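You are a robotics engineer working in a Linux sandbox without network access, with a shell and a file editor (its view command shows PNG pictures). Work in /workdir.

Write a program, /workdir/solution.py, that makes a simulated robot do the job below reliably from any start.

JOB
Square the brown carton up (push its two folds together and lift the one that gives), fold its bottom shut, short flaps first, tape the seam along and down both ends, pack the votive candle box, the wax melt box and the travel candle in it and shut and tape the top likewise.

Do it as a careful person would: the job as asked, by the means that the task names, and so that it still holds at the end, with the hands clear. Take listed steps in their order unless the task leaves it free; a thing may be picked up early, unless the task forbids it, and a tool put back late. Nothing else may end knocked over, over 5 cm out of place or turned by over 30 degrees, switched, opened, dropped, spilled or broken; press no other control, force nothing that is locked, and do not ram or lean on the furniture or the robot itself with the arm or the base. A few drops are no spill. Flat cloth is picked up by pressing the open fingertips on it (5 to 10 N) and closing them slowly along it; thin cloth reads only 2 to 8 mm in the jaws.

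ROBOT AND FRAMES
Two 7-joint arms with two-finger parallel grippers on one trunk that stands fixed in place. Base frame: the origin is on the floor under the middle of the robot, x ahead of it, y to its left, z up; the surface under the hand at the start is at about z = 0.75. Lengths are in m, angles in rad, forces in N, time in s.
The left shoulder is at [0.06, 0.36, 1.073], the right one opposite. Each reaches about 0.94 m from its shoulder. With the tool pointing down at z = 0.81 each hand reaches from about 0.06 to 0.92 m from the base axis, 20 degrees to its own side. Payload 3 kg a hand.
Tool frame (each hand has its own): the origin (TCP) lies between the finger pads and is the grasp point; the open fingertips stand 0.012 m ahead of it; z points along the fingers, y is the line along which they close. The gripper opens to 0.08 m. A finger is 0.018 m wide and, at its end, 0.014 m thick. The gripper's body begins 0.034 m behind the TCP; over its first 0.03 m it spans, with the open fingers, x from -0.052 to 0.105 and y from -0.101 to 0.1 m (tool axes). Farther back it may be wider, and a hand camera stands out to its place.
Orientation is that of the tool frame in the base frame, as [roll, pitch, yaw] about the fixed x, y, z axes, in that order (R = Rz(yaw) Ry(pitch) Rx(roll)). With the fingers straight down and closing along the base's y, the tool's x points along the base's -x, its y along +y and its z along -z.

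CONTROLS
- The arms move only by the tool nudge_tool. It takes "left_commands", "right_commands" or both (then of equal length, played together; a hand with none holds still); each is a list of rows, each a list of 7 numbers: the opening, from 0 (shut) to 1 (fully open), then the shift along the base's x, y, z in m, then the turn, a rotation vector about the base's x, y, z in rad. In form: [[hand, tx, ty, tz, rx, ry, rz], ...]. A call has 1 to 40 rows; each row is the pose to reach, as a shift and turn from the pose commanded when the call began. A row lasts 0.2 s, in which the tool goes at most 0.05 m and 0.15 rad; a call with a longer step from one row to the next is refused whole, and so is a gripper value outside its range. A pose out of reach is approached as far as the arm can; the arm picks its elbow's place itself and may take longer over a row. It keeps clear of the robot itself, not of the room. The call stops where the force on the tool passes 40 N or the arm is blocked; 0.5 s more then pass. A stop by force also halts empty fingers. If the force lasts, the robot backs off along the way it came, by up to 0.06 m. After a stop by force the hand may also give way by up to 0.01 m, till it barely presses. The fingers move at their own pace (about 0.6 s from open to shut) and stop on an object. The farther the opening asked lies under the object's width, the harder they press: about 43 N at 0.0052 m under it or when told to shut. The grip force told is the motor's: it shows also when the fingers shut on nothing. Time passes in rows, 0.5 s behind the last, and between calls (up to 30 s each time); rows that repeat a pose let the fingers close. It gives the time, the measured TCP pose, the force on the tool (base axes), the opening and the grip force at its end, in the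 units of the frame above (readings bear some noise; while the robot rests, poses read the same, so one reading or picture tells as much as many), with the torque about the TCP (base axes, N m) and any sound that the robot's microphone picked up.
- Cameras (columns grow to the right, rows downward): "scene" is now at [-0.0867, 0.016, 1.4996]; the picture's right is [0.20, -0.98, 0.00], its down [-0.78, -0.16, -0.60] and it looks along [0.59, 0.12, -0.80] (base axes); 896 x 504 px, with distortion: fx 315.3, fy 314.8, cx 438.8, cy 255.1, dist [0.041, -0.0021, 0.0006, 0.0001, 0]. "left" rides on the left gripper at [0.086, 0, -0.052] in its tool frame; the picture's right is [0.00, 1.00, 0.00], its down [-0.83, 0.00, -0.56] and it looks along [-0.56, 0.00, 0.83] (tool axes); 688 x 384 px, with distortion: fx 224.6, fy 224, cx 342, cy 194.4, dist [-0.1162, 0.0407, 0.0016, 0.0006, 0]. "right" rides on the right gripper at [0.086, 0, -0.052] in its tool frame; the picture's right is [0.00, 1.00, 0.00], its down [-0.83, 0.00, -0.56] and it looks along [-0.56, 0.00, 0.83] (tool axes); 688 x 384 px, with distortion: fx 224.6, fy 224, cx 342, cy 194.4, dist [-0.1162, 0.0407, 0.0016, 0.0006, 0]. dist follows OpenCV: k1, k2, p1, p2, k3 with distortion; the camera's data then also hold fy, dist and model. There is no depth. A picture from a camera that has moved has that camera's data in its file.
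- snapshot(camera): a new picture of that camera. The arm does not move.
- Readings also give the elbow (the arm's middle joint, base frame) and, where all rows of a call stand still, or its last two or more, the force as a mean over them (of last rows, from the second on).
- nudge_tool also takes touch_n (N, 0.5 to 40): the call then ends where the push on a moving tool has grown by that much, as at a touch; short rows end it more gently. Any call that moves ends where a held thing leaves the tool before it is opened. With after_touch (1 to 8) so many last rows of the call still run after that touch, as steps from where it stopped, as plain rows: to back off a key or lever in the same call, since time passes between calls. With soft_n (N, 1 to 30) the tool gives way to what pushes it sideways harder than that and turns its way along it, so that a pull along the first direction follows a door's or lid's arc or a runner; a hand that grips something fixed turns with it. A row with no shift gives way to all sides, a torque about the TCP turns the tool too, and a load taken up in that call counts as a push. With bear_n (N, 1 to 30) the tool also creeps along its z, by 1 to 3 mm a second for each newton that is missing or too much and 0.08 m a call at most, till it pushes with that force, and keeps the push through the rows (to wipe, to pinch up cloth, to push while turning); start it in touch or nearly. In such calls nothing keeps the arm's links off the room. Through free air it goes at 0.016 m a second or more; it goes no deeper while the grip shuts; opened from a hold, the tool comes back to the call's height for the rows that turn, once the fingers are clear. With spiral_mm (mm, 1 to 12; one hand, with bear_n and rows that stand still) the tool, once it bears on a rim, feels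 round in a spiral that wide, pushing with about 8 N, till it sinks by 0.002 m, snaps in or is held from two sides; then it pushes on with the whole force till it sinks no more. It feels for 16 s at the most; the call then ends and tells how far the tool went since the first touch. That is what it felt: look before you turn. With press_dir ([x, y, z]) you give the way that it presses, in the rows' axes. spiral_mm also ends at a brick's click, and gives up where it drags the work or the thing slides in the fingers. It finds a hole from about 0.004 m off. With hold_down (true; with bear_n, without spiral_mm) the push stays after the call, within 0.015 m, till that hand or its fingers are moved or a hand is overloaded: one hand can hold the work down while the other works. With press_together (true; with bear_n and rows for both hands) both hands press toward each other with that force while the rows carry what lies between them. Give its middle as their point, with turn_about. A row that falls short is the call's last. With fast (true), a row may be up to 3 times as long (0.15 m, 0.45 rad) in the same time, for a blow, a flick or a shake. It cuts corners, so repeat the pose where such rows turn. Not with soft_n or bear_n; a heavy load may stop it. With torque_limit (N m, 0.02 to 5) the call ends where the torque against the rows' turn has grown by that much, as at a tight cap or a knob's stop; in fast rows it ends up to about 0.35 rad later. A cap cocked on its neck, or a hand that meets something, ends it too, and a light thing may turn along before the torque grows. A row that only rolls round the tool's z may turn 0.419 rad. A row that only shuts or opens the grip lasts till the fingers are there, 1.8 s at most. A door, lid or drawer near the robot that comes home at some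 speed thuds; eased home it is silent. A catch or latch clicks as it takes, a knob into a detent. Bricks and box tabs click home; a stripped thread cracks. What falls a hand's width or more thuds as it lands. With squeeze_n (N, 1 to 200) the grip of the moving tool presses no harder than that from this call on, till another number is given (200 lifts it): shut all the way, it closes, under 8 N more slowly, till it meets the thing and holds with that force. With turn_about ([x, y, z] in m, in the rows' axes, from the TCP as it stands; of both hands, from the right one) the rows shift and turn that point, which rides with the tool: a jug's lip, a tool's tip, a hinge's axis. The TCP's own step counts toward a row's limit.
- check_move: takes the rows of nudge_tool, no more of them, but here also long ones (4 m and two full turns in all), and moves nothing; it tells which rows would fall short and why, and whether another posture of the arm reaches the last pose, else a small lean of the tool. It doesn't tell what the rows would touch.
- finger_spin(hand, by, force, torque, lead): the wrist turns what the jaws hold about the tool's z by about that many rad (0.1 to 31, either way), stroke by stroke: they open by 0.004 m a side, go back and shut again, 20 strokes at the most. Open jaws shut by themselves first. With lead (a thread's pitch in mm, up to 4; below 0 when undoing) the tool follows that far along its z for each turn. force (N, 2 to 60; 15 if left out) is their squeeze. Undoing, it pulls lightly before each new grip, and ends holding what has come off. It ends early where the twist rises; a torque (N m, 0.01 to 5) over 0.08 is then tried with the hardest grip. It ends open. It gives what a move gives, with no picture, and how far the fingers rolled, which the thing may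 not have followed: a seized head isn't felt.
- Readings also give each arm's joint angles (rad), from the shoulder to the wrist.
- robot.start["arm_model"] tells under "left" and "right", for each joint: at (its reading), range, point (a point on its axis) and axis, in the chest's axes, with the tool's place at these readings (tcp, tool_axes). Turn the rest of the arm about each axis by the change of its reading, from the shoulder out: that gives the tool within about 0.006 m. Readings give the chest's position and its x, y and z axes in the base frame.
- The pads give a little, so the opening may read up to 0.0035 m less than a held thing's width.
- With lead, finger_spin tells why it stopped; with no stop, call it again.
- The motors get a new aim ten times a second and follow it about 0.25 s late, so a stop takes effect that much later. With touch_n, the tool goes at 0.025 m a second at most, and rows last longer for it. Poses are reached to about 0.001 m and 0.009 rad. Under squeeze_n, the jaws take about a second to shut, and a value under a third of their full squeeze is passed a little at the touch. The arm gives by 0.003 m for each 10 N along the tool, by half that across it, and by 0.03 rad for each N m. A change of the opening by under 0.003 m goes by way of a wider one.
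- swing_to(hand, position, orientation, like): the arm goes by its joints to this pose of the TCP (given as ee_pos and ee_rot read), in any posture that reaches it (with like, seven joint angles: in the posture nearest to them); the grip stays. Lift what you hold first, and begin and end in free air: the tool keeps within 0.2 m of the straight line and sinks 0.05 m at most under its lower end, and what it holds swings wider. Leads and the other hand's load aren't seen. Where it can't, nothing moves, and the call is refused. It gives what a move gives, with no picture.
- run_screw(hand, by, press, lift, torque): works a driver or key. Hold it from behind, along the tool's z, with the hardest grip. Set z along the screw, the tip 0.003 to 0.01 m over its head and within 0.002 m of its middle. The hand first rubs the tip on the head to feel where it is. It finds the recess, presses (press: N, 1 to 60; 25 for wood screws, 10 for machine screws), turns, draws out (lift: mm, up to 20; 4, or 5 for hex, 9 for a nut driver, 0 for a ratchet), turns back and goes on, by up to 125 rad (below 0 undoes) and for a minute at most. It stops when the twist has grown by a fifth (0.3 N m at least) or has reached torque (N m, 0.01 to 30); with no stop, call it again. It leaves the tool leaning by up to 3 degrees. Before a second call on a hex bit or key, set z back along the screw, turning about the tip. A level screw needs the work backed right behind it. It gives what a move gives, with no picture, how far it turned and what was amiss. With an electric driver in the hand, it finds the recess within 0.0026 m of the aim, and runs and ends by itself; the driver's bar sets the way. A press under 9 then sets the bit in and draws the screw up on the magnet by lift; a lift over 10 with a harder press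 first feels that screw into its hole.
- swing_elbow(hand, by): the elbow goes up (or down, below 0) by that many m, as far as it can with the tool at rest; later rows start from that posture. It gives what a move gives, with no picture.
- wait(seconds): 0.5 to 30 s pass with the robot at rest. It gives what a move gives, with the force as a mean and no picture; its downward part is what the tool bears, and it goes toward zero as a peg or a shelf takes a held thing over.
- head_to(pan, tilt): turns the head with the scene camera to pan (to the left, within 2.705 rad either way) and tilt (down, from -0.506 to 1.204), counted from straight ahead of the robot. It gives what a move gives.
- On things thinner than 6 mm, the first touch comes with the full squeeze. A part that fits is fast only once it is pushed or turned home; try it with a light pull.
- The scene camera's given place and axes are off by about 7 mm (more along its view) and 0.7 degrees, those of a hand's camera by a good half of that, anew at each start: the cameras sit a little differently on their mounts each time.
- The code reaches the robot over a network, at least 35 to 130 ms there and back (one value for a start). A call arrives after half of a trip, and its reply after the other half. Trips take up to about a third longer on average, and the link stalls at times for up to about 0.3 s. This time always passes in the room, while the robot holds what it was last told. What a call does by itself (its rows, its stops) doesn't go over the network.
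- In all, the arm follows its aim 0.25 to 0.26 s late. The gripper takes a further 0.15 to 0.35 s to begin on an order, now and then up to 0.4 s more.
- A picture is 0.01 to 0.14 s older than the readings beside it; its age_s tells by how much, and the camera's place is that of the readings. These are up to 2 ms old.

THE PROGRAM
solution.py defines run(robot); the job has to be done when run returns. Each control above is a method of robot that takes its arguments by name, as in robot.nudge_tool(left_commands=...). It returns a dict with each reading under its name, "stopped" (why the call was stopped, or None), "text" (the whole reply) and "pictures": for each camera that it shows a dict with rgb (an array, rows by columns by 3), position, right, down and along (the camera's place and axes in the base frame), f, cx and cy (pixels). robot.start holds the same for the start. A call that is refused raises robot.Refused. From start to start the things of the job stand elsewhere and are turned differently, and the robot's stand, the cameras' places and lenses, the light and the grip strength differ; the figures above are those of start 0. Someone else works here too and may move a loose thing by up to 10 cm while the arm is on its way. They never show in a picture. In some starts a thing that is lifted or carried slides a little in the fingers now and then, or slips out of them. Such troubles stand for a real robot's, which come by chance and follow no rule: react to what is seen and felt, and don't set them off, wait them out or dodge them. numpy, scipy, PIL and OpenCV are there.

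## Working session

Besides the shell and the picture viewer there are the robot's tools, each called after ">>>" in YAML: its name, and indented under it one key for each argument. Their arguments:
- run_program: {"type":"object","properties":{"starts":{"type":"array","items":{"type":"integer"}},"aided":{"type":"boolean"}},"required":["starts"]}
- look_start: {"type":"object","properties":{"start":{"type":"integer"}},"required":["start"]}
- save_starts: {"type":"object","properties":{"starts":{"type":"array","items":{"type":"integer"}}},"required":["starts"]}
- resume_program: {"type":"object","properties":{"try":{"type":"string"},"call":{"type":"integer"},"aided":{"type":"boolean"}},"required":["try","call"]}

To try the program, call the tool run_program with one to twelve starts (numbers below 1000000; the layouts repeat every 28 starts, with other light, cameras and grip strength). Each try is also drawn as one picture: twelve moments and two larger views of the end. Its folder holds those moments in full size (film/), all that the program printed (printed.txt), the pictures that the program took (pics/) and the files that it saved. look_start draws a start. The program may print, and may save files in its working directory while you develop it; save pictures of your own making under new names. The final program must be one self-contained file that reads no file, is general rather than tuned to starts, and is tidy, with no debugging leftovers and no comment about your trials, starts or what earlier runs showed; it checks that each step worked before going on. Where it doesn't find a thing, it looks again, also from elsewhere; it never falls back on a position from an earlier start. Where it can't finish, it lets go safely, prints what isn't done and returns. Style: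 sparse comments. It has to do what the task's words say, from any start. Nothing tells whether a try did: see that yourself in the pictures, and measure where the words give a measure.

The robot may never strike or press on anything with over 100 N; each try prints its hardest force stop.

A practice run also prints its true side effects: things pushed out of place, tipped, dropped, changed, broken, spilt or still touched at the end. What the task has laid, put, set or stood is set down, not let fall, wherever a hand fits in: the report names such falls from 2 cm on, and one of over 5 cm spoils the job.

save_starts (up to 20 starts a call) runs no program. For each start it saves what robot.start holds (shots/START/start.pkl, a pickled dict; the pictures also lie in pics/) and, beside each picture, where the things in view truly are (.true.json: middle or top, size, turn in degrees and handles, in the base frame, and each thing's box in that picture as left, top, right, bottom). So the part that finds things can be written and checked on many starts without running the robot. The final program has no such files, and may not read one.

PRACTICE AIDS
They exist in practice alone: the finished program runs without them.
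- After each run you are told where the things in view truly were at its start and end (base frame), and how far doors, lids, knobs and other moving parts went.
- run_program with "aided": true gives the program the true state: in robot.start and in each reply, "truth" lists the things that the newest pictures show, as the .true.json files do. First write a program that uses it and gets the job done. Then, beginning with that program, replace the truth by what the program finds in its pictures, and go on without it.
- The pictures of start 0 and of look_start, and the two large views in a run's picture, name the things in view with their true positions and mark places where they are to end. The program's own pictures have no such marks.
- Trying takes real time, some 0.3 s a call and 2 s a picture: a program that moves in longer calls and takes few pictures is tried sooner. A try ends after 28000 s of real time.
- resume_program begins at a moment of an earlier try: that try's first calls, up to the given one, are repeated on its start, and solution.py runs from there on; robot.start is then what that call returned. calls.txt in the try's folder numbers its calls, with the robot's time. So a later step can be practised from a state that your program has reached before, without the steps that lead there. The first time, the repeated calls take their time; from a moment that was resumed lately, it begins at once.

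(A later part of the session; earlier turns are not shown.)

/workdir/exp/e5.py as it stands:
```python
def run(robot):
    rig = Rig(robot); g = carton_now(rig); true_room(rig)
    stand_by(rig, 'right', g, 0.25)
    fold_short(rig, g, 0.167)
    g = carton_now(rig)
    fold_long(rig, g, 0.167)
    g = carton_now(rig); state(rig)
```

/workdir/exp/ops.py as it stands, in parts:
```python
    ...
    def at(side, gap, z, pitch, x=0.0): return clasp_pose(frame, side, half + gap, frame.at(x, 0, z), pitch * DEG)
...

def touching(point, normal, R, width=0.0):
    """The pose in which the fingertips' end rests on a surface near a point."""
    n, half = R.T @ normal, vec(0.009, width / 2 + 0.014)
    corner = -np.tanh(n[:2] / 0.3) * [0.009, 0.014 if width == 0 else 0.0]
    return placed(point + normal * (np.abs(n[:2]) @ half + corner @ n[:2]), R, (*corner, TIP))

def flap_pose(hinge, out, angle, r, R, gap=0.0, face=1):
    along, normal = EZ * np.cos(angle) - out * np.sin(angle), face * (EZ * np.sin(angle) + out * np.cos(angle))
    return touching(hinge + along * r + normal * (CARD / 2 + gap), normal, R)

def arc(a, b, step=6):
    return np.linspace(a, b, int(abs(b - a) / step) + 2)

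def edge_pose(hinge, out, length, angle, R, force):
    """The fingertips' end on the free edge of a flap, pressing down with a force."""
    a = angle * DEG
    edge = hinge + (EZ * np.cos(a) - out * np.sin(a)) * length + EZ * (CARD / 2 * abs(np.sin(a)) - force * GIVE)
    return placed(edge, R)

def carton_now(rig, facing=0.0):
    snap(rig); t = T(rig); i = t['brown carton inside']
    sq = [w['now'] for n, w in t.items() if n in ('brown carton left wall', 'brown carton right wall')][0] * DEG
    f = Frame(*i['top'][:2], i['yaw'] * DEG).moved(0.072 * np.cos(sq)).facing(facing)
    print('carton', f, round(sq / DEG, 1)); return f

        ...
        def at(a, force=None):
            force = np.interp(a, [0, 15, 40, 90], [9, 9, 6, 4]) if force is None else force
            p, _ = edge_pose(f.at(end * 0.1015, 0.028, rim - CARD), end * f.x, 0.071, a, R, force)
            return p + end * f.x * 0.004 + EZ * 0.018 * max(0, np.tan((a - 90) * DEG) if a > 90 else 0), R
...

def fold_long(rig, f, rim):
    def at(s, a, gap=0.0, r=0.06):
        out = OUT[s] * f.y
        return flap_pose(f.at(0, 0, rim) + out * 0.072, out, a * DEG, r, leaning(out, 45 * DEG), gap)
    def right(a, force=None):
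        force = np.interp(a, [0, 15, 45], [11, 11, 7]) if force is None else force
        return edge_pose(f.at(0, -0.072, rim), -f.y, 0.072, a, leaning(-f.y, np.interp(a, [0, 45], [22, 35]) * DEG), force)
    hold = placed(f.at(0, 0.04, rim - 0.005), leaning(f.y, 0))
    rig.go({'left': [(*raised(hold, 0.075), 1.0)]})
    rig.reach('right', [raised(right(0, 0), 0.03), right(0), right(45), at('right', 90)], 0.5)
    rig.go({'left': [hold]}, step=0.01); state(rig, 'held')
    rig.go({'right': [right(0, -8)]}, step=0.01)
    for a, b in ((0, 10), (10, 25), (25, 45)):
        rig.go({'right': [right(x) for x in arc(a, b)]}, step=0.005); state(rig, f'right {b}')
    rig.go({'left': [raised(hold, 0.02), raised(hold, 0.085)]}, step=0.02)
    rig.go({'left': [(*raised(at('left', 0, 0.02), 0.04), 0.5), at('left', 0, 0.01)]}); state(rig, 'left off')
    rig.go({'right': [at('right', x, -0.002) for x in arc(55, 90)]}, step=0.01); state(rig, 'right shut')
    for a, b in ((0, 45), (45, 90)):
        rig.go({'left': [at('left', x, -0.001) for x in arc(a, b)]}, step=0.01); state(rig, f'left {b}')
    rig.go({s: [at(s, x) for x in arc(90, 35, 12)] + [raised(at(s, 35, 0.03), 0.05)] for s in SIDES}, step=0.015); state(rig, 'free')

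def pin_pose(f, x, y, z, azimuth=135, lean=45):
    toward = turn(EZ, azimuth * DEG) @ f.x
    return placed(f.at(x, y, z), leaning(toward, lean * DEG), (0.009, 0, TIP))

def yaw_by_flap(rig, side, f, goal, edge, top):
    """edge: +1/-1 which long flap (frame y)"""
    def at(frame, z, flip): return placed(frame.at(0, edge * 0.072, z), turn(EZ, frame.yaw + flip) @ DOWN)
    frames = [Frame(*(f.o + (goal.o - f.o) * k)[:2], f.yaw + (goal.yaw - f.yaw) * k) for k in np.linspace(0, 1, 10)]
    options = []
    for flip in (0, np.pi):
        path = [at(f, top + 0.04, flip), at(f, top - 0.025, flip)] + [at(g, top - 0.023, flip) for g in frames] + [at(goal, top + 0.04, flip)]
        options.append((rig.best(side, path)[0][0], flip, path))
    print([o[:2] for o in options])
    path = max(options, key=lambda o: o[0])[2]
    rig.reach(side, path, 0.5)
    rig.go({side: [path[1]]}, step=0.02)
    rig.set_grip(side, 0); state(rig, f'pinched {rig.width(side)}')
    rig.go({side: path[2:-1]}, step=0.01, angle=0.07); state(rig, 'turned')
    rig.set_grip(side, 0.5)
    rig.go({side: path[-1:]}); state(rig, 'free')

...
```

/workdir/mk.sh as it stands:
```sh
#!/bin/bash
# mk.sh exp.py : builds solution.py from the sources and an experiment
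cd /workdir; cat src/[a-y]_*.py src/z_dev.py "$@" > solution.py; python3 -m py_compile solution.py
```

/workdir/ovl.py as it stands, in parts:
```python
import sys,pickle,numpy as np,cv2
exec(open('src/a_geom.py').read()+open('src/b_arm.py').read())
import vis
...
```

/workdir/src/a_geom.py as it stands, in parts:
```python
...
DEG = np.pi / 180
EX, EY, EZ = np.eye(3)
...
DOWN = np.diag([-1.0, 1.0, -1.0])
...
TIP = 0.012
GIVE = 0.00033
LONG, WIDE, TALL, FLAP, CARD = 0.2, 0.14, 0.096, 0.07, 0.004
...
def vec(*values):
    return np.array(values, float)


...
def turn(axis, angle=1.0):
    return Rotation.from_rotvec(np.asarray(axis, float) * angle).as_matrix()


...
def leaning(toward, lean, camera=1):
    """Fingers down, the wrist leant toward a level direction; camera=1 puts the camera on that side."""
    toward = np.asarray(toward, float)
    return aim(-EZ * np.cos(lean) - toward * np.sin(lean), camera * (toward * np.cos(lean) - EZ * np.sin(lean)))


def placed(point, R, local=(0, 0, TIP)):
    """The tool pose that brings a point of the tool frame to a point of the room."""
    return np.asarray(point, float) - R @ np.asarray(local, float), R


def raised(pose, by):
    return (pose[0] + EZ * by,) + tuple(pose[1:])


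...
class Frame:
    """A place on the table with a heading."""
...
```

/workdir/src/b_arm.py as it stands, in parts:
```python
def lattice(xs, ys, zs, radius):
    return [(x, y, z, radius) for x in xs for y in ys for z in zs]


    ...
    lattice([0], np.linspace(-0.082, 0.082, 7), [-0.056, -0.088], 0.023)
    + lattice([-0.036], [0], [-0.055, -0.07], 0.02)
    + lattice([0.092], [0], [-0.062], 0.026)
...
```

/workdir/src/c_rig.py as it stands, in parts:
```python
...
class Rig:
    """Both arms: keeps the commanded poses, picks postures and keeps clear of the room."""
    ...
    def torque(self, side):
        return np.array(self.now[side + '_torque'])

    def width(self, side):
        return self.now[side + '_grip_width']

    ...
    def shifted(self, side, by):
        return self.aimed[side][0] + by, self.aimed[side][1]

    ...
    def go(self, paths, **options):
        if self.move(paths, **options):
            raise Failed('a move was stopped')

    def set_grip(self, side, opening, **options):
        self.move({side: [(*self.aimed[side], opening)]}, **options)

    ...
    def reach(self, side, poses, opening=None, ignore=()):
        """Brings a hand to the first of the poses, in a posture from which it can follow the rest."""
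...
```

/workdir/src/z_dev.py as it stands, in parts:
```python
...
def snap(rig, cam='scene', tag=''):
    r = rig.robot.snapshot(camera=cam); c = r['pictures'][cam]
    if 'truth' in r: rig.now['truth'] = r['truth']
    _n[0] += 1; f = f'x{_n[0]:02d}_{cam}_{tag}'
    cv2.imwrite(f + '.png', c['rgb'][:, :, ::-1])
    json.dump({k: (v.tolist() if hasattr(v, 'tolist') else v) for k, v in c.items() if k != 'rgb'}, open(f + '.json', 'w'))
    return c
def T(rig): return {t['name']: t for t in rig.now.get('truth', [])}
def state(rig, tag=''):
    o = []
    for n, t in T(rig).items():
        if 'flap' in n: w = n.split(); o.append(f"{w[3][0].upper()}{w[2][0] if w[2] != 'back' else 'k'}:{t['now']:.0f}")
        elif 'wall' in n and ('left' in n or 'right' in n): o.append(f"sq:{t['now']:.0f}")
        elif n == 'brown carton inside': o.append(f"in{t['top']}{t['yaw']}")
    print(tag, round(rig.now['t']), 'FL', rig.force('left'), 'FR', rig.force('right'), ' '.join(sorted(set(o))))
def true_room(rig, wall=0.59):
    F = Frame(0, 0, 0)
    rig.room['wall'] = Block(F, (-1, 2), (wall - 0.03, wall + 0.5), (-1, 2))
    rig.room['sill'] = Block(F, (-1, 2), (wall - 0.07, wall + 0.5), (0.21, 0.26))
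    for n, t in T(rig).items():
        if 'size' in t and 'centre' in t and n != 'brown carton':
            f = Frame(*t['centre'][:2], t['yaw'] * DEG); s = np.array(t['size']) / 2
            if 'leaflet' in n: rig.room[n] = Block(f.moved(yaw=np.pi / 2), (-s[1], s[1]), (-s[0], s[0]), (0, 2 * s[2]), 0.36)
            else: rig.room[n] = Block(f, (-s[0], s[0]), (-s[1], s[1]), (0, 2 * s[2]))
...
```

>>> resume_program:
  try: "032_start37"
  call: 56
  aided: true

```text
start 37: the program crashed; ended at 171 s after 27 calls; force stops 0; side effects: pa carton back bottom is still touched; picture: runs/034_start37/film.png
truly, at the start (base frame, m): brown carton middle [0.44, 0.16, 0.752], turned -90.0 degrees; votive candle box middle [0.43, 0.395, 0.77], turned 58.0 degrees; brown carton inside top [0.398, 0.16, 0.823], turned -90.0 degrees; wax melt box middle [0.338, 0.453, 0.764], turned 93.0 degrees; travel candle middle [0.626, 0.402, 0.77], turned 110.0 degrees; brown carton back wall middle [0.44, 0.02, 0.761], turned to 178.0 degrees (shut 90.0, open 0.0); brown carton back top flap middle [0.524, 0.02, 0.761], turned to 0.0 degrees (shut 90.0, open 0.0); brown carton front top flap middle [0.524, 0.16, 0.752], turned to 0.0 degrees (shut 90.0, open 0.0); brown carton left wall middle [0.44, 0.19, 0.758], turned to 2.0 degrees (shut 90.0, open 0.0); brown carton left top flap middle [0.52, 0.19, 0.758], turned to 0.0 degrees (shut 90.0, open 0.0); brown carton back bottom flap middle [0.356, 0.02, 0.761], turned to 0.0 degrees (shut 90.0, open 0.0); brown carton front bottom flap middle [0.356, 0.16, 0.752], turned to 0.0 degrees (shut 90.0, open 0.0); brown carton left bottom flap middle [0.36, 0.19, 0.758], turned to 0.0 degrees (shut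 90.0, open 0.0); carton leaflet middle [0.769, 0.09, 0.883], turned -90.0 degrees; red tape gun middle [0.459, -0.213, 0.779], turned 5.0 degrees
truly, at the end (base frame, m): brown carton middle [0.439, 0.156, 0.869], turned -180.0 degrees; votive candle box middle [0.43, 0.395, 0.77], turned 58.0 degrees; brown carton inside top [0.439, 0.084, 0.911], turned -180.0 degrees; wax melt box middle [0.338, 0.453, 0.764], turned 93.0 degrees; travel candle middle [0.626, 0.402, 0.77], turned 110.0 degrees; brown carton back bottom flap middle [0.437, 0.037, 0.944], turned to 42.3 degrees (shut 90.0, open 0.0); brown carton front bottom flap middle [0.439, 0.156, 0.953], turned to 0.1 degrees (shut 90.0, open 0.0); brown carton left bottom flap middle [0.504, 0.085, 0.916], turned to 84.7 degrees (shut 90.0, open 0.0); brown carton right bottom flap middle [0.372, 0.083, 0.915], turned to 87.1 degrees (shut 90.0, open 0.0); brown carton back wall middle [0.437, 0.012, 0.869], turned to 91.2 degrees (shut 90.0, open 0.0); brown carton left wall middle [0.54, 0.085, 0.869], turned to 88.8 degrees (shut 90.0, open 0.0); brown carton right wall middle [0.336, 0.083, 0.869], turned to 88.8 degrees (shut 90.0, open 0.0); brown carton back top flap middle [0.437, 0.013, 0.785], turned to 0.2 degrees (shut 90.0, open 0.0); brown carton left top flap middle [0.54, 0.085, 0.789], turned to -0.0 degrees (shut 90.0, open 0.0); brown carton right top flap middle [0.336, 0.084, 0.789], turned to -0.0 degrees (shut 90.0, open 0.0); brown carton front top flap middle [0.439, 0.154, 0.785], turned to 3.3 degrees (shut 90.0, open 0.0)
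truly, parts that move: brown carton back wall turns from 90 (shut) to 0 (open) degrees: 178 at the start, 91 to 178 on the way, 91.2 at the end; brown carton back top flap turns from 90 (shut) to 0 (open) degrees: 0 at the start, 0 to 2.6 on the way, 0.2 at the end; brown carton front top flap turns from 90 (shut) to 0 (open) degrees: 0 at the start, -0.8 to 3.3 on the way, 3.3 at the end; brown carton left wall turns from 90 (shut) to 0 (open) degrees: 2 at the start, 2 to 89 on the way, 88.8 at the end; brown carton left top flap turns from 90 (shut) to 0 (open) degrees: 0 at the start, 0 to 0 on the way, -0 at the end; brown carton back bottom flap turns from 90 (shut) to 0 (open) degrees: 0 at the start, -0.7 to 46 on the way, 42.3 at the end; brown carton front bottom flap turns from 90 (shut) to 0 (open) degrees: 0 at the start, 0 to 0.1 on the way, 0.1 at the end; brown carton left bottom flap turns from 90 (shut) to 0 (open) degrees: 0 at the start, 0 to 105.8 on the way, 84.7 at the end
0 FL [-0.2 -0.2 -0.5] FR [ 0.3 -0.5 -0.4] Bf:0 Bk:-1 Bl:54 Br:-0 Tf:-0 Tk:2 Tl:0 Tr:-0 in[0.444, 0.075, 0.911]179.0 sq:89
on edge 143 FL [0.6 0.  7.3] FR [-0.8  1.1 -0.3] Bf:0 Bk:-1 Bl:54 Br:1 Tf:-0 Tk:2 Tl:0 Tr:-0 in[0.444, 0.075, 0.911]179.0 sq:89
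short 15 144 FL [-1.6  0.9  6.2] FR [ 0.5 -0.4  0.3] Bf:0 Bk:-1 Bl:54 Br:15 Tf:0 Tk:1 Tl:0 Tr:-0 in[0.444, 0.076, 0.911]179.0 sq:88
short 45 146 FL [-0.6 -0.1  3.7] FR [0.4 1.  0. ] Bf:0 Bk:-1 Bl:54 Br:45 Tf:1 Tk:1 Tl:0 Tr:-0 in[0.444, 0.077, 0.911]179.0 sq:89
short 90 149 FL [1.5 1.  2. ] FR [-1.1  0.   0.6] Bf:0 Bk:-1 Bl:54 Br:90 Tf:2 Tk:1 Tl:0 Tr:-0 in[0.443, 0.078, 0.911]180.0 sq:89
short 106 150 FL [ 1.6 -0.8  4.4] FR [ 0.4  0.1 -0.6] Bf:0 Bk:-1 Bl:63 Br:106 Tf:1 Tk:1 Tl:0 Tr:-0 in[0.442, 0.078, 0.911]180.0 sq:89
free 152 FL [ 0.   0.2 -0.6] FR [0.2 0.2 0.3] Bf:0 Bk:-1 Bl:54 Br:54 Tf:1 Tk:1 Tl:0 Tr:-0 in[0.442, 0.078, 0.911]180.0 sq:89
carton (0.4402, 0.0780, 0.0) 88.6
held 157 FL [-1.   0.2  5.3] FR [-0.4  0.6 -0.7] Bf:0 Bk:-1 Bl:92 Br:92 Tf:1 Tk:1 Tl:0 Tr:-0 in[0.439, 0.078, 0.911]-180.0 sq:89
right 10 160 FL [0.7 0.9 4. ] FR [-3.3 -1.9  8.6] Bf:0 Bk:9 Bl:92 Br:92 Tf:1 Tk:1 Tl:0 Tr:-0 in[0.439, 0.078, 0.911]-180.0 sq:89
right 25 163 FL [-0.2  1.1  3.5] FR [-2.4 -1.4  9.5] Bf:0 Bk:24 Bl:92 Br:92 Tf:1 Tk:1 Tl:0 Tr:-0 in[0.439, 0.079, 0.911]-180.0 sq:89
  AUDIT 163 apart 0.002
right 45 165 FL [-0.3  0.6  4.2] FR [-0.4 -0.5  5.8] Bf:0 Bk:46 Bl:92 Br:92 Tf:1 Tk:1 Tl:0 Tr:-0 in[0.439, 0.078, 0.911]-180.0 sq:89
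  AUDIT 165 apart -0.016
  AUDIT 168 left limit 0.29 agility 0.28 ['wall -0.059']
  TEXT ['the left forearm leant on something, up to 38 N']
  STOP 170.9 stopped in row 7 (left hand): the arm was blocked (forearm on something outside); the commanded pose is now th [('left', array([ 0.0007, -0.0059,  0.0347]))]
Traceback (most recent call last):
  File "solution.py", line 525, in run
    fold_long(rig, g, 0.167)
    ~~~~~~~~~^^^^^^^^^^^^^^^
  File "solution.py", line 491, in fold_long
    rig.go({'left': [(*raised(at('left', 0, 0.02), 0.04), 0.5), at('left', 0, 0.01)]}); state(rig, 'left off')
    ~~~~~~^^^^^^^^^^^^^^^^^^^^^^^^^^^^^^^^^^^^^^^^^^^^^^^^^^^^^^^^^^^^^^^^^^^^^^^^^^^^
  File "solution.py", line 277, in go
    raise Failed('a move was stopped')
<run_path>.Failed: a move was stopped
```

```bash
cd /workdir && python3 - <<'EOF'
s = open('src/b_arm.py').read()
s = s.replace("""    + lattice([-0.036]""", """    + lattice([0], [-0.045, 0, 0.045], [-0.002], 0.012)
    + lattice([-0.036]""")
open('src/b_arm.py','w').write(s)
s = open('exp/ops.py').read()
s = s.replace("""    rig.go({'left': [(*raised(at('left', 0, 0.02), 0.04), 0.5), at('left', 0, 0.01)]}); state(rig, 'left off')
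""", """    rig.go({'left': [rig.shifted('left', f.y * 0.06 + EZ * 0.01)]})
    rig.reach('left', [raised(at('left', 0, 0.03), 0.05), at('left', 0), at('left', 45), at('left', 90)], 0.5)
    rig.go({'left': [at('left', 0, 0.01)]}); state(rig, 'left off')
""")
open('exp/ops.py','w').write(s)
EOF
./mk.sh exp/ops.py exp/e5.py
```

```text
(no output)
```

>>> resume_program:
  try: "032_start37"
  call: 56
  aided: true

```text
start 37: the program ran to its end; ended at 185 s after 35 calls; force stops 0; side effects: none; picture: runs/035_start37/film.png
truly, at the start (base frame, m): brown carton middle [0.44, 0.16, 0.752], turned -90.0 degrees; votive candle box middle [0.43, 0.395, 0.77], turned 58.0 degrees; brown carton inside top [0.398, 0.16, 0.823], turned -90.0 degrees; wax melt box middle [0.338, 0.453, 0.764], turned 93.0 degrees; travel candle middle [0.626, 0.402, 0.77], turned 110.0 degrees; brown carton back wall middle [0.44, 0.02, 0.761], turned to 178.0 degrees (shut 90.0, open 0.0); brown carton back top flap middle [0.524, 0.02, 0.761], turned to 0.0 degrees (shut 90.0, open 0.0); brown carton front top flap middle [0.524, 0.16, 0.752], turned to 0.0 degrees (shut 90.0, open 0.0); brown carton left wall middle [0.44, 0.19, 0.758], turned to 2.0 degrees (shut 90.0, open 0.0); brown carton left top flap middle [0.52, 0.19, 0.758], turned to 0.0 degrees (shut 90.0, open 0.0); brown carton back bottom flap middle [0.356, 0.02, 0.761], turned to 0.0 degrees (shut 90.0, open 0.0); brown carton front bottom flap middle [0.356, 0.16, 0.752], turned to 0.0 degrees (shut 90.0, open 0.0); brown carton left bottom flap middle [0.36, 0.19, 0.758], turned to 0.0 degrees (shut 90.0, open 0.0); carton leaflet middle [0.769, 0.09, 0.883], turned -90.0 degrees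; red tape gun middle [0.459, -0.213, 0.779], turned 5.0 degrees
truly, at the end (base frame, m): brown carton middle [0.442, 0.141, 0.869], turned -180.0 degrees; votive candle box middle [0.43, 0.395, 0.77], turned 58.0 degrees; brown carton inside top [0.442, 0.07, 0.911], turned -180.0 degrees; wax melt box middle [0.338, 0.453, 0.764], turned 93.0 degrees; travel candle middle [0.626, 0.402, 0.77], turned 110.0 degrees; brown carton front bottom flap middle [0.442, 0.12, 0.946], turned to 37.0 degrees (shut 90.0, open 0.0); brown carton back bottom flap middle [0.436, 0.026, 0.94], turned to 51.1 degrees (shut 90.0, open 0.0); brown carton left bottom flap middle [0.505, 0.071, 0.914], turned to 88.2 degrees (shut 90.0, open 0.0); brown carton right bottom flap middle [0.373, 0.068, 0.914], turned to 88.6 degrees (shut 90.0, open 0.0); brown carton back wall middle [0.436, -0.002, 0.869], turned to 92.5 degrees (shut 90.0, open 0.0); brown carton left wall middle [0.541, 0.07, 0.869], turned to 87.5 degrees (shut 90.0, open 0.0); brown carton right wall middle [0.337, 0.069, 0.869], turned to 87.5 degrees (shut 90.0, open 0.0); brown carton back top flap middle [0.436, -0.001, 0.785], turned to 1.1 degrees (shut 90.0, open 0.0); brown carton front top flap middle [0.442, 0.142, 0.785], turned to -1.1 degrees (shut 90.0, open 0.0); brown carton left top flap middle [0.541, 0.07, 0.789], turned to -0.0 degrees (shut 90.0, open 0.0); brown carton right top flap middle [0.337, 0.07, 0.789], turned to -0.0 degrees (shut 90.0, open 0.0)
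truly, parts that move: brown carton back wall turns from 90 (shut) to 0 (open) degrees: 178 at the start, 91.6 to 178 on the way, 92.5 at the end; brown carton back top flap turns from 90 (shut) to 0 (open) degrees: 0 at the start, 0 to 11.5 on the way, 1.1 at the end; brown carton front top flap turns from 90 (shut) to 0 (open) degrees: 0 at the start, -1.1 to 2.1 on the way, -1.1 at the end; brown carton left wall turns from 90 (shut) to 0 (open) degrees: 2 at the start, 2 to 88.4 on the way, 87.5 at the end; brown carton left top flap turns from 90 (shut) to 0 (open) degrees: 0 at the start, 0 to 0 on the way, -0 at the end; brown carton back bottom flap turns from 90 (shut) to 0 (open) degrees: 0 at the start, -0.7 to 90.4 on the way, 51.1 at the end; brown carton front bottom flap turns from 90 (shut) to 0 (open) degrees: 0 at the start, 0 to 74.7 on the way, 37 at the end; brown carton left bottom flap turns from 90 (shut) to 0 (open) degrees: 0 at the start, 0 to 105.6 on the way, 88.2 at the end
6, 0.911]179.0 sq:88
short 106 138 FL [0.6 0.9 2.7] FR [-0.5 -0.3 -0.3] Bf:0 Bk:-1 Bl:106 Br:-0 Tf:-0 Tk:2 Tl:0 Tr:-0 in[0.445, 0.076, 0.911]179.0 sq:88
free 140 FL [-0.2  0.  -0.5] FR [ 0.2 -0.5 -0.3] Bf:0 Bk:-1 Bl:54 Br:-0 Tf:-0 Tk:2 Tl:0 Tr:-0 in[0.444, 0.075, 0.911]179.0 sq:88
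on edge 143 FL [-0.3  0.7  9.6] FR [0.1 0.2 0. ] Bf:0 Bk:-1 Bl:54 Br:1 Tf:-0 Tk:2 Tl:0 Tr:-0 in[0.444, 0.075, 0.911]179.0 sq:88
short 15 144 FL [-1.   1.   5.3] FR [-0.8  0.3  0.7] Bf:0 Bk:-1 Bl:54 Br:15 Tf:0 Tk:1 Tl:0 Tr:-0 in[0.445, 0.076, 0.911]179.0 sq:88
short 45 146 FL [-0.5  0.1  4.7] FR [0.5 0.4 0.3] Bf:0 Bk:-1 Bl:54 Br:45 Tf:2 Tk:0 Tl:0 Tr:-0 in[0.445, 0.077, 0.911]179.0 sq:88
short 90 149 FL [ 0.5 -0.1  2.1] FR [ 0.9 -0.4  0.5] Bf:0 Bk:-1 Bl:54 Br:91 Tf:2 Tk:0 Tl:0 Tr:-0 in[0.444, 0.078, 0.911]180.0 sq:88
short 106 150 FL [1.5 0.8 2.8] FR [0.2 0.1 0.2] Bf:0 Bk:-1 Bl:63 Br:106 Tf:2 Tk:0 Tl:0 Tr:-0 in[0.443, 0.078, 0.911]180.0 sq:88
free 152 FL [-0.9 -0.7  0.1] FR [ 0.  -0.4  0.3] Bf:0 Bk:-1 Bl:54 Br:54 Tf:2 Tk:0 Tl:0 Tr:-0 in[0.443, 0.078, 0.911]180.0 sq:88
carton (0.4404, 0.0780, 0.0) 87.9
held 158 FL [ 1.1 -0.1  5.4] FR [-0.1  0.5  0. ] Bf:0 Bk:-1 Bl:92 Br:92 Tf:1 Tk:1 Tl:0 Tr:-0 in[0.441, 0.079, 0.911]180.0 sq:88
right 10 161 FL [1.6 1.9 3.6] FR [-2.6 -2.5  8.9] Bf:0 Bk:10 Bl:92 Br:92 Tf:2 Tk:0 Tl:0 Tr:-0 in[0.441, 0.079, 0.911]180.0 sq:88
right 25 163 FL [2.  2.  4.4] FR [-0.5 -1.5  8.3] Bf:0 Bk:25 Bl:92 Br:92 Tf:2 Tk:0 Tl:0 Tr:-0 in[0.441, 0.079, 0.911]180.0 sq:88
  AUDIT 163 apart 0.001
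right 45 166 FL [1.1 0.3 4.9] FR [ 0.6 -0.9  5.8] Bf:0 Bk:46 Bl:92 Br:92 Tf:2 Tk:0 Tl:0 Tr:-0 in[0.441, 0.079, 0.911]180.0 sq:88
  AUDIT 166 apart -0.017
  swing left 0.03 
left off 175 FL [0.4 0.5 0.7] FR [-0.2 -0.1  4.7] Bf:0 Bk:43 Bl:83 Br:88 Tf:2 Tk:2 Tl:-0 Tr:-0 in[0.443, 0.086, 0.911]-180.0 sq:87
right shut 177 FL [-0.3 -0.2 -0.4] FR [1.5 0.9 5.5] Bf:0 Bk:90 Bl:90 Br:90 Tf:2 Tk:2 Tl:-0 Tr:-0 in[0.443, 0.086, 0.911]-180.0 sq:87
left 45 180 FL [-1.4  6.4  1.7] FR [ 0.  -5.6  7.7] Bf:44 Bk:90 Bl:90 Br:90 Tf:1 Tk:6 Tl:-0 Tr:-0 in[0.443, 0.078, 0.912]-180.0 sq:87
left 90 182 FL [-7.8  6.7 36.1] FR [ 1.5 -5.2  3. ] Bf:75 Bk:90 Bl:90 Br:90 Tf:-0 Tk:12 Tl:-0 Tr:-0 in[0.443, 0.07, 0.91]-180.0 sq:87
free 185 FL [ 1.3 -0.6 -0.8] FR [ 0.2  0.1 -0.1] Bf:37 Bk:51 Bl:88 Br:89 Tf:-1 Tk:1 Tl:-0 Tr:-0 in[0.442, 0.07, 0.911]-180.0 sq:88
carton (0.4389, 0.0700, 0.0) 87.5
 185 FL [ 1.3 -0.6 -0.8] FR [ 0.2  0.1 -0.1] Bf:37 Bk:51 Bl:88 Br:89 Tf:-1 Tk:1 Tl:-0 Tr:-0 in[0.442, 0.07, 0.911]-180.0 sq:88
```

```bash
cd /workdir && python3 - <<'EOF'
s = open('exp/ops.py').read()
a = s.index('def fold_long'); b = s.index('def yaw_by_flap')
s = s[:a] + '''def pin_pose(f, point, azimuth=135, lean=30):
    return placed(point, leaning(turn(EZ, azimuth * DEG) @ f.x, lean * DEG), (0.009, 0, TIP))

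def edge_point(hinge, out, length, angle, force):
    a = angle * DEG
    return hinge + (EZ * np.cos(a) - out * np.sin(a)) * length + EZ * (CARD / 2 * abs(np.sin(a)) - force * GIVE)

def fold_long(rig, f, rim):
    def face(a, gap=0.0):
        return flap_pose(f.at(0.045, -0.072, rim), -f.y, a * DEG, 0.046, leaning(-f.y, 35 * DEG), gap)
    def right(a, force=None):
        force = np.interp(a, [0, 15, 45, 90], [11, 11, 7, 16]) if force is None else force
        return edge_pose(f.at(0.045, -0.072, rim), -f.y, 0.072, a, leaning(-f.y, np.interp(a, [0, 45], [22, 32]) * DEG), force)
    def left(a, force=None):
        force = np.interp(a, [0, 15, 45, 90], [12, 12, 7, 9]) if force is None else force
        return pin_pose(f, edge_point(f.at(-0.06, 0.072, rim), f.y, 0.072, a, force))
    hold = placed(f.at(0, 0.04, rim - 0.005), leaning(f.y, 0))
    rig.go({'left': [(*raised(hold, 0.075), 1.0)]})
    rig.reach('right', [raised(right(0, 0), 0.03), right(0), right(45), face(90)], 0.5)
    rig.go({'left': [hold]}, step=0.01); state(rig, 'held')
    rig.go({'right': [right(0, -8)]}, step=0.01)
    rig.go({'right': [right(x) for x in arc(0, 45)]}, step=0.005); state(rig, f'right 45')
    rig.go({'left': [raised(hold, 0.02)]}, step=0.01); state(rig, 'left up')
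    rig.go({'left': [placed(f.at(0, 0.045, rim + 0.09), leaning(f.y, 10 * DEG))]}, step=0.02); state(rig, 'left up')
    rig.go({'right': [right(x) for x in arc(45, 90)]}, step=0.01); state(rig, 'right 90')
    rig.go({'right': [right(x, 0) for x in arc(90, 45, 12)] + [face(45, 0.008)]}, step=0.01); state(rig, 'right off')
    rig.go({'right': [face(x, -0.002) for x in arc(50, 90)] + [face(90, -0.004)]}, step=0.01); state(rig, 'right shut')
    rig.reach('left', [raised(left(0, 0), 0.03), left(0), left(45), left(90)], 0.0)
    rig.go({'left': [left(0, -8)]}, step=0.01)
    for a, b in ((0, 15), (15, 45), (45, 90)):
        rig.go({'left': [left(x) for x in arc(a, b)]}, step=0.005); state(rig, f'left {b}')
    rig.go({'left': [(*left(90, 9), 0.22)]}); state(rig, 'opened')
    rig.go({'left': [left(90, 20)], 'right': [face(90, 0.004)]}, step=0.002); state(rig, 'over')
    rig.go({'right': [raised(face(90), 0.02), raised(rig.shifted('right', -f.y * 0.1), 0.12)]}); state(rig, 'free')

UG = -0.175
def gun_pose(f, x, z, H, y=0.0):
    G = f.R @ turn(EY, H * DEG) @ turn(EX, np.pi / 2)
    return f.at(x, y, z) + G @ vec(UG, 0.031, 0), G @ DOWN

def take_gun(rig, later):
    g = T(rig)['red tape gun']; G = turn(EZ, g['yaw'] * DEG)
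    grasp = (np.array(g['handles'][0]) + G[:, 0] * (UG + 0.238), G @ DOWN); print('grasp', grasp[0], g['yaw'])
    rig.room.pop('red tape gun')
    rig.reach('right', [raised(grasp, 0.12), grasp, raised(grasp, 0.3)] + later, 0.7)
    rig.go({'right': [raised(grasp, 0.02), grasp]}, step=0.02)
    rig.set_grip('right', 0)
    rig.go({'right': [raised(grasp, 0.02)]}, step=0.005)
    rig.go({'right': [raised(grasp, 0.3)]}, step=0.02); state(rig, f'gun {rig.width("right")}')
    return grasp

''' + s[b:]
open('exp/ops.py','w').write(s)
s = open('src/z_dev.py').read()
a = s.index("    print(tag, round(rig.now['t'])"); b = s.index('def true_room')
s = s[:a] + """    F = lambda v: ','.join(f'{x:.0f}' for x in v + 0.0).replace('-0', '0')
    o = [x.replace(':', '').replace(', ', ',') for x in o if not (x[0] == 'T' and abs(float(x[3:])) < 4)]
    print(tag, round(rig.now['t']), 'L', F(rig.force('left')), 'R', F(rig.force('right')), ' '.join(sorted(set(o))))
""" + s[b:]
open('src/z_dev.py','w').write(s)
EOF
cat > exp/e5.py <<'EOF'
def run(robot):
    rig = Rig(robot); g = carton_now(rig); true_room(rig); rig.grip['left'] = 0
    fold_long(rig, g, 0.167)
    g = carton_now(rig); state(rig)
    later = [gun_pose(g, 0.14, 0.2, 100), gun_pose(g, 0.115, 0.115, 100), gun_pose(g, 0.1, 0.18, 80), gun_pose(g, 0, 0.18, 60), gun_pose(g, -0.115, 0.12, 30)]
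    take_gun(rig, later)
    rig.go({'right': [gun_pose(g, 0.14, 0.23, 90, -0.1), later[0]]}, step=0.02, angle=0.07); state(rig); snap(rig)
EOF
./mk.sh exp/ops.py exp/e5.py; grep -n snapshot runs/035_start37/calls.txt | tail -4
```

```text
47:47 97.0 s snapshot
57:57 123.1 s snapshot
74:74 152.3 s snapshot
91:91 185.4 s snapshot
```

>>> resume_program:
  try: "035_start37"
  call: 73
  aided: true

```text
start 37: the program crashed; ended at 189 s after 17 calls; force stops 1, the hardest at 45 N; side effects: pa carton back bottom is still touched; picture: runs/036_start37/film.png
truly, at the start (base frame, m): brown carton middle [0.44, 0.16, 0.752], turned -90.0 degrees; votive candle box middle [0.43, 0.395, 0.77], turned 58.0 degrees; brown carton inside top [0.398, 0.16, 0.823], turned -90.0 degrees; wax melt box middle [0.338, 0.453, 0.764], turned 93.0 degrees; travel candle middle [0.626, 0.402, 0.77], turned 110.0 degrees; brown carton back wall middle [0.44, 0.02, 0.761], turned to 178.0 degrees (shut 90.0, open 0.0); brown carton back top flap middle [0.524, 0.02, 0.761], turned to 0.0 degrees (shut 90.0, open 0.0); brown carton front top flap middle [0.524, 0.16, 0.752], turned to 0.0 degrees (shut 90.0, open 0.0); brown carton left wall middle [0.44, 0.19, 0.758], turned to 2.0 degrees (shut 90.0, open 0.0); brown carton left top flap middle [0.52, 0.19, 0.758], turned to 0.0 degrees (shut 90.0, open 0.0); brown carton back bottom flap middle [0.356, 0.02, 0.761], turned to 0.0 degrees (shut 90.0, open 0.0); brown carton front bottom flap middle [0.356, 0.16, 0.752], turned to 0.0 degrees (shut 90.0, open 0.0); brown carton left bottom flap middle [0.36, 0.19, 0.758], turned to 0.0 degrees (shut 90.0, open 0.0); carton leaflet middle [0.769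, 0.09, 0.883], turned -90.0 degrees; red tape gun middle [0.459, -0.213, 0.779], turned 5.0 degrees
truly, at the end (base frame, m): brown carton middle [0.454, 0.165, 0.869], turned 179.0 degrees; votive candle box middle [0.43, 0.395, 0.77], turned 58.0 degrees; wax melt box middle [0.338, 0.453, 0.764], turned 93.0 degrees; travel candle middle [0.626, 0.402, 0.77], turned 110.0 degrees; brown carton right bottom flap middle [0.383, 0.093, 0.913], turned to 89.6 degrees (shut 90.0, open 0.0); brown carton back bottom flap middle [0.446, 0.057, 0.919], turned to 87.2 degrees (shut 90.0, open 0.0); brown carton left bottom flap middle [0.516, 0.094, 0.914], turned to 89.4 degrees (shut 90.0, open 0.0); brown carton back wall middle [0.446, 0.022, 0.869], turned to 92.7 degrees (shut 90.0, open 0.0); brown carton right wall middle [0.348, 0.095, 0.869], turned to 87.3 degrees (shut 90.0, open 0.0); brown carton left wall middle [0.551, 0.092, 0.869], turned to 87.3 degrees (shut 90.0, open 0.0); brown carton front bottom flap middle [0.454, 0.166, 0.953], turned to -0.5 degrees (shut 90.0, open 0.0); brown carton back top flap middle [0.446, 0.021, 0.785], turned to -1.7 degrees (shut 90.0, open 0.0); brown carton left top flap middle [0.551, 0.092, 0.789], turned to -0.0 degrees (shut 90.0, open 0.0); brown carton right top flap middle [0.348, 0.095, 0.789], turned to -0.0 degrees (shut 90.0, open 0.0); brown carton front top flap middle [0.454, 0.164, 0.785], turned to 2.7 degrees (shut 90.0, open 0.0); carton leaflet middle [0.769, 0.09, 0.883], turned -90.0 degrees
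truly, parts that move: brown carton back wall turns from 90 (shut) to 0 (open) degrees: 178 at the start, 91.4 to 178 on the way, 92.7 at the end; brown carton back top flap turns from 90 (shut) to 0 (open) degrees: 0 at the start, -1.8 to 2.4 on the way, -1.7 at the end; brown carton front top flap turns from 90 (shut) to 0 (open) degrees: 0 at the start, -0.9 to 3.4 on the way, 2.7 at the end; brown carton left wall turns from 90 (shut) to 0 (open) degrees: 2 at the start, 2 to 88.6 on the way, 87.3 at the end; brown carton left top flap turns from 90 (shut) to 0 (open) degrees: 0 at the start, 0 to 0 on the way, -0 at the end; brown carton back bottom flap turns from 90 (shut) to 0 (open) degrees: 0 at the start, -0.7 to 90.4 on the way, 87.2 at the end; brown carton front bottom flap turns from 90 (shut) to 0 (open) degrees: 0 at the start, -0.5 to 0.1 on the way, -0.5 at the end; brown carton left bottom flap turns from 90 (shut) to 0 (open) degrees: 0 at the start, 0 to 106 on the way, 89.4 at the end
carton (0.4404, 0.0780, 0.0) 87.9
held 157 L 1,0,4 R 0,-1,0 Bf-0 Bk-1 Bl91 Br91 in[0.453,0.079,0.911]179.0 sq87
  AUDIT 158 apart -0.000
right 45 163 L 2,1,5 R 2,-2,5 Bf-0 Bk44 Bl92 Br92 in[0.453,0.079,0.911]179.0 sq87
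  AUDIT 163 apart 0.002
left up 164 L -1,1,0 R 2,-1,5 Bf-0 Bk44 Bl84 Br88 in[0.453,0.079,0.911]179.0 sq87
  AUDIT 164 apart 0.002
left up 166 L 0,0,0 R 0,1,5 Bf-0 Bk44 Bl84 Br88 in[0.453,0.079,0.911]179.0 sq87
right 90 168 L 0,0,0 R 0,0,18 Bf-0 Bk90 Bl90 Br90 in[0.453,0.08,0.911]179.0 sq87
right off 171 L 0,0,-1 R 1,0,1 Bf-0 Bk43 Bl83 Br88 in[0.452,0.079,0.911]179.0 sq87
right shut 174 L 1,1,0 R 0,-1,9 Bf-0 Bk90 Bl90 Br90 in[0.452,0.092,0.911]179.0 sq87
  swing left 0.07 
left 15 182 L -1,0,1 R 0,-1,10 Bf-0 Bk90 Bl90 Br90 in[0.452,0.092,0.911]179.0 sq87
left 45 185 L 0,0,0 R 0,-1,10 Bf-0 Bk90 Bl90 Br90 in[0.452,0.092,0.911]179.0 sq87
  STOP 189.0 stopped in row 16 (left hand): the force on the tool passed its limit at 45 N (the readings are from after the [('left', array([0.0027, 0.0013, 0.0234]))]
Traceback (most recent call last):
  File "solution.py", line 551, in run
    fold_long(rig, g, 0.167)
    ~~~~~~~~~^^^^^^^^^^^^^^^
  File "solution.py", line 509, in fold_long
    rig.go({'left': [left(x) for x in arc(a, b)]}, step=0.005); state(rig, f'left {b}')
    ~~~~~~^^^^^^^^^^^^^^^^^^^^^^^^^^^^^^^^^^^^^^^^^^^^^^^^^^^^
  File "solution.py", line 278, in go
    raise Failed('a move was stopped')
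<run_path>.Failed: a move was stopped
```

```bash
cd /workdir && python3 - <<'EOF'
s = open('exp/ops.py').read()
a = s.index('def touching'); b = s.index('def arc')
s = s[:a] + '''def flap_pose(hinge, out, angle, r, R, gap=0.0, face=1):
    """The fingertips' end on a flap; it rolls from one of its corners to the other, so that nothing slips."""
    along, normal = EZ * np.cos(angle) - out * np.sin(angle), face * (EZ * np.sin(angle) + out * np.cos(angle))
    corner = -0.009 * np.sign(R[:, 0] @ normal)
    r += corner * np.sign(R[:, 0] @ along)
    return placed(hinge + along * r + normal * (CARD / 2 + gap), R, (corner, 0, TIP))

''' + s[b:]
s = s.replace("0.046, leaning(-f.y, 35 * DEG), gap)", "0.05, leaning(-f.y, 35 * DEG), gap)")
s = s.replace("""    rig.go({'left': [hold]}, step=0.01); state(rig, 'held')
""", """    press = [(*raised(hold, 0.003 + 0.071 * np.cos(a * DEG)), 1.0 - 0.071 * (np.sin(a * DEG) - np.sin(54 * DEG)) / 0.04) for a in (54, 59, 65, 72, 81, 92)]
    rig.go({'left': [(*raised(hold, 0.047), 1.0)]}, step=0.01)
    rig.go({'left': press}, step=0.0025); state(rig, 'held')
""")
open('exp/ops.py','w').write(s)
EOF
./mk.sh exp/ops.py exp/e5.py
```

```text
(no output)
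```

>>> resume_program:
  try: "035_start37"
  call: 73
  aided: true

```text
start 37: the program crashed; ended at 198 s after 22 calls; force stops 0; side effects: pa carton back bottom is still touched; pa carton front bottom is still touched; picture: runs/037_start37/film.png
truly, at the start (base frame, m): brown carton middle [0.44, 0.16, 0.752], turned -90.0 degrees; votive candle box middle [0.43, 0.395, 0.77], turned 58.0 degrees; brown carton inside top [0.398, 0.16, 0.823], turned -90.0 degrees; wax melt box middle [0.338, 0.453, 0.764], turned 93.0 degrees; travel candle middle [0.626, 0.402, 0.77], turned 110.0 degrees; brown carton back wall middle [0.44, 0.02, 0.761], turned to 178.0 degrees (shut 90.0, open 0.0); brown carton back top flap middle [0.524, 0.02, 0.761], turned to 0.0 degrees (shut 90.0, open 0.0); brown carton front top flap middle [0.524, 0.16, 0.752], turned to 0.0 degrees (shut 90.0, open 0.0); brown carton left wall middle [0.44, 0.19, 0.758], turned to 2.0 degrees (shut 90.0, open 0.0); brown carton left top flap middle [0.52, 0.19, 0.758], turned to 0.0 degrees (shut 90.0, open 0.0); brown carton back bottom flap middle [0.356, 0.02, 0.761], turned to 0.0 degrees (shut 90.0, open 0.0); brown carton front bottom flap middle [0.356, 0.16, 0.752], turned to 0.0 degrees (shut 90.0, open 0.0); brown carton left bottom flap middle [0.36, 0.19, 0.758], turned to 0.0 degrees (shut 90.0, open 0.0); carton leaflet middle [0.769, 0.09, 0.883], turned -90.0 degrees; red tape gun middle [0.459, -0.213, 0.779], turned 5.0 degrees
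truly, at the end (base frame, m): brown carton middle [0.443, 0.153, 0.869], turned -180.0 degrees; votive candle box middle [0.43, 0.395, 0.77], turned 58.0 degrees; brown carton inside top [0.443, 0.082, 0.911], turned -180.0 degrees; wax melt box middle [0.338, 0.453, 0.764], turned 93.0 degrees; travel candle middle [0.626, 0.402, 0.77], turned 110.0 degrees; brown carton back bottom flap middle [0.437, 0.046, 0.917], turned to 90.3 degrees (shut 90.0, open 0.0); brown carton front bottom flap middle [0.443, 0.118, 0.917], turned to 90.3 degrees (shut 90.0, open 0.0); brown carton right wall middle [0.338, 0.081, 0.869], turned to 87.2 degrees (shut 90.0, open 0.0); brown carton back wall middle [0.437, 0.01, 0.869], turned to 92.8 degrees (shut 90.0, open 0.0); brown carton left bottom flap middle [0.506, 0.083, 0.913], turned to 90.0 degrees (shut 90.0, open 0.0); brown carton right top flap middle [0.338, 0.082, 0.789], turned to -0.0 degrees (shut 90.0, open 0.0); brown carton back top flap middle [0.437, 0.01, 0.785], turned to 0.4 degrees (shut 90.0, open 0.0); brown carton left wall middle [0.542, 0.082, 0.869], turned to 87.2 degrees (shut 90.0, open 0.0); brown carton front top flap middle [0.443, 0.152, 0.785], turned to 1.7 degrees (shut 90.0, open 0.0); brown carton left top flap middle [0.542, 0.082, 0.789], turned to 0.0 degrees (shut 90.0, open 0.0); red tape gun middle [0.459, -0.213, 0.779], turned 5.0 degrees
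truly, parts that move: brown carton back wall turns from 90 (shut) to 0 (open) degrees: 178 at the start, 92.1 to 178 on the way, 92.8 at the end; brown carton back top flap turns from 90 (shut) to 0 (open) degrees: 0 at the start, -0.4 to 1.3 on the way, 0.4 at the end; brown carton front top flap turns from 90 (shut) to 0 (open) degrees: 0 at the start, 0 to 2.5 on the way, 1.7 at the end; brown carton left wall turns from 90 (shut) to 0 (open) degrees: 2 at the start, 2 to 87.9 on the way, 87.2 at the end; brown carton left top flap turns from 90 (shut) to 0 (open) degrees: 0 at the start, 0 to 0 on the way, 0 at the end; brown carton back bottom flap turns from 90 (shut) to 0 (open) degrees: 0 at the start, -0.7 to 90.4 on the way, 90.3 at the end; brown carton front bottom flap turns from 90 (shut) to 0 (open) degrees: 0 at the start, 0 to 90.3 on the way, 90.3 at the end; brown carton left bottom flap turns from 90 (shut) to 0 (open) degrees: 0 at the start, 0 to 91.6 on the way, 90 at the end
carton (0.4404, 0.0780, 0.0) 87.9
held 161 L 0,-1,4 R 1,0,0 Bf0 Bk-1 Bl91 Br91 in[0.442,0.079,0.911]-180.0 sq88
  AUDIT 162 apart 0.000
right 45 167 L 0,1,4 R 0,0,5 Bf0 Bk44 Bl92 Br91 in[0.442,0.079,0.911]-180.0 sq88
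  AUDIT 167 apart 0.002
left up 168 L 0,0,0 R 0,-1,4 Bf0 Bk44 Bl84 Br88 in[0.442,0.079,0.911]-180.0 sq88
  AUDIT 168 apart 0.003
left up 170 L 0,0,0 R 1,-1,3 Bf0 Bk44 Bl84 Br88 in[0.442,0.079,0.911]-180.0 sq88
right 90 172 L 0,0,0 R -4,-1,19 Bf0 Bk90 Bl90 Br90 in[0.443,0.08,0.911]-180.0 sq87
right off 175 L -1,-1,0 R 0,0,0 Bf0 Bk43 Bl83 Br88 in[0.442,0.08,0.911]-180.0 sq87
right shut 178 L 0,0,0 R 0,1,7 Bf0 Bk90 Bl90 Br90 in[0.443,0.081,0.911]-179.0 sq87
  swing left 0.07 
left 15 186 L 0,3,6 R -1,-2,9 Bf14 Bk90 Bl90 Br90 in[0.443,0.08,0.911]-179.0 sq87
left 45 189 L -3,2,4 R -1,-2,10 Bf44 Bk90 Bl90 Br90 in[0.443,0.08,0.911]-179.0 sq87
left 90 193 L 1,-1,8 R -1,0,9 Bf90 Bk90 Bl90 Br90 in[0.443,0.081,0.911]-179.0 sq87
opened 195 L 0,-1,2 R -1,1,9 Bf89 Bk90 Bl90 Br90 in[0.443,0.082,0.911]-180.0 sq87
over 197 L 0,0,18 R 0,0,0 Bf90 Bk90 Bl90 Br90 in[0.443,0.082,0.911]-180.0 sq87
free 198 L -1,1,17 R 0,0,0 Bf90 Bk90 Bl90 Br90 in[0.443,0.082,0.911]-180.0 sq87
Traceback (most recent call last):
  File "solution.py", line 551, in run
    g = carton_now(rig); state(rig)
  File "solution.py", line 457, in carton_now
    snap(rig); t = T(rig); i = t['brown carton inside']
                               ~^^^^^^^^^^^^^^^^^^^^^^^
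KeyError: 'brown carton inside'
```

```bash
cd /workdir && cat > exp/e6.py <<'EOF'
def run(robot):
    rig = Rig(robot); g = Frame(0.440, 0.082, 0.3 * DEG); snap(rig); true_room(rig)
    later = [gun_pose(g, 0.14, 0.2, 100), gun_pose(g, 0.115, 0.115, 100), gun_pose(g, 0.1, 0.18, 80), gun_pose(g, 0, 0.18, 60), gun_pose(g, -0.115, 0.12, 30)]
    take_gun(rig, later)
    rig.go({'right': [gun_pose(g, 0.14, 0.23, 90, -0.1), later[0]]}, step=0.02, angle=0.07); state(rig); snap(rig)
    print(rig.torque('right'))
    rig.go({'right': [gun_pose(g, 0.13, 0.115, 100)]}, step=0.02); state(rig)
    for x in (0.12, 0.117, 0.114, 0.112):
        rig.go({'right': [gun_pose(g, x, 0.115, 100)]}, step=0.002); state(rig, f'x {x} {rig.torque("right")}')
    for z in (0.125, 0.14, 0.155, 0.167):
        rig.go({'right': [gun_pose(g, 0.112, z, 100)]}, step=0.003); state(rig, f'z {z} {rig.torque("right")}')
    for a in (30, 60, 90):
        rig.go({'right': [gun_pose(g, 0.1015 + 0.0105 * np.cos(a * DEG), 0.167 + 0.0115 * np.sin(a * DEG), 100 - a / 6)]}, step=0.002); state(rig, f'a {a} {rig.torque("right")}')
    for x in (0.08, 0.05, 0.02, 0.0):
        rig.go({'right': [gun_pose(g, x, 0.1785, 85)]}, step=0.005); state(rig, f'x {x} {rig.torque("right")}')
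    snap(rig); snap(rig, 'left'); snap(rig, 'right')
EOF
./mk.sh exp/ops.py exp/e6.py; tail -2 runs/037_start37/calls.txt
```

```text
94 198.3 s nudge_tool
95 198.4 s snapshot
```

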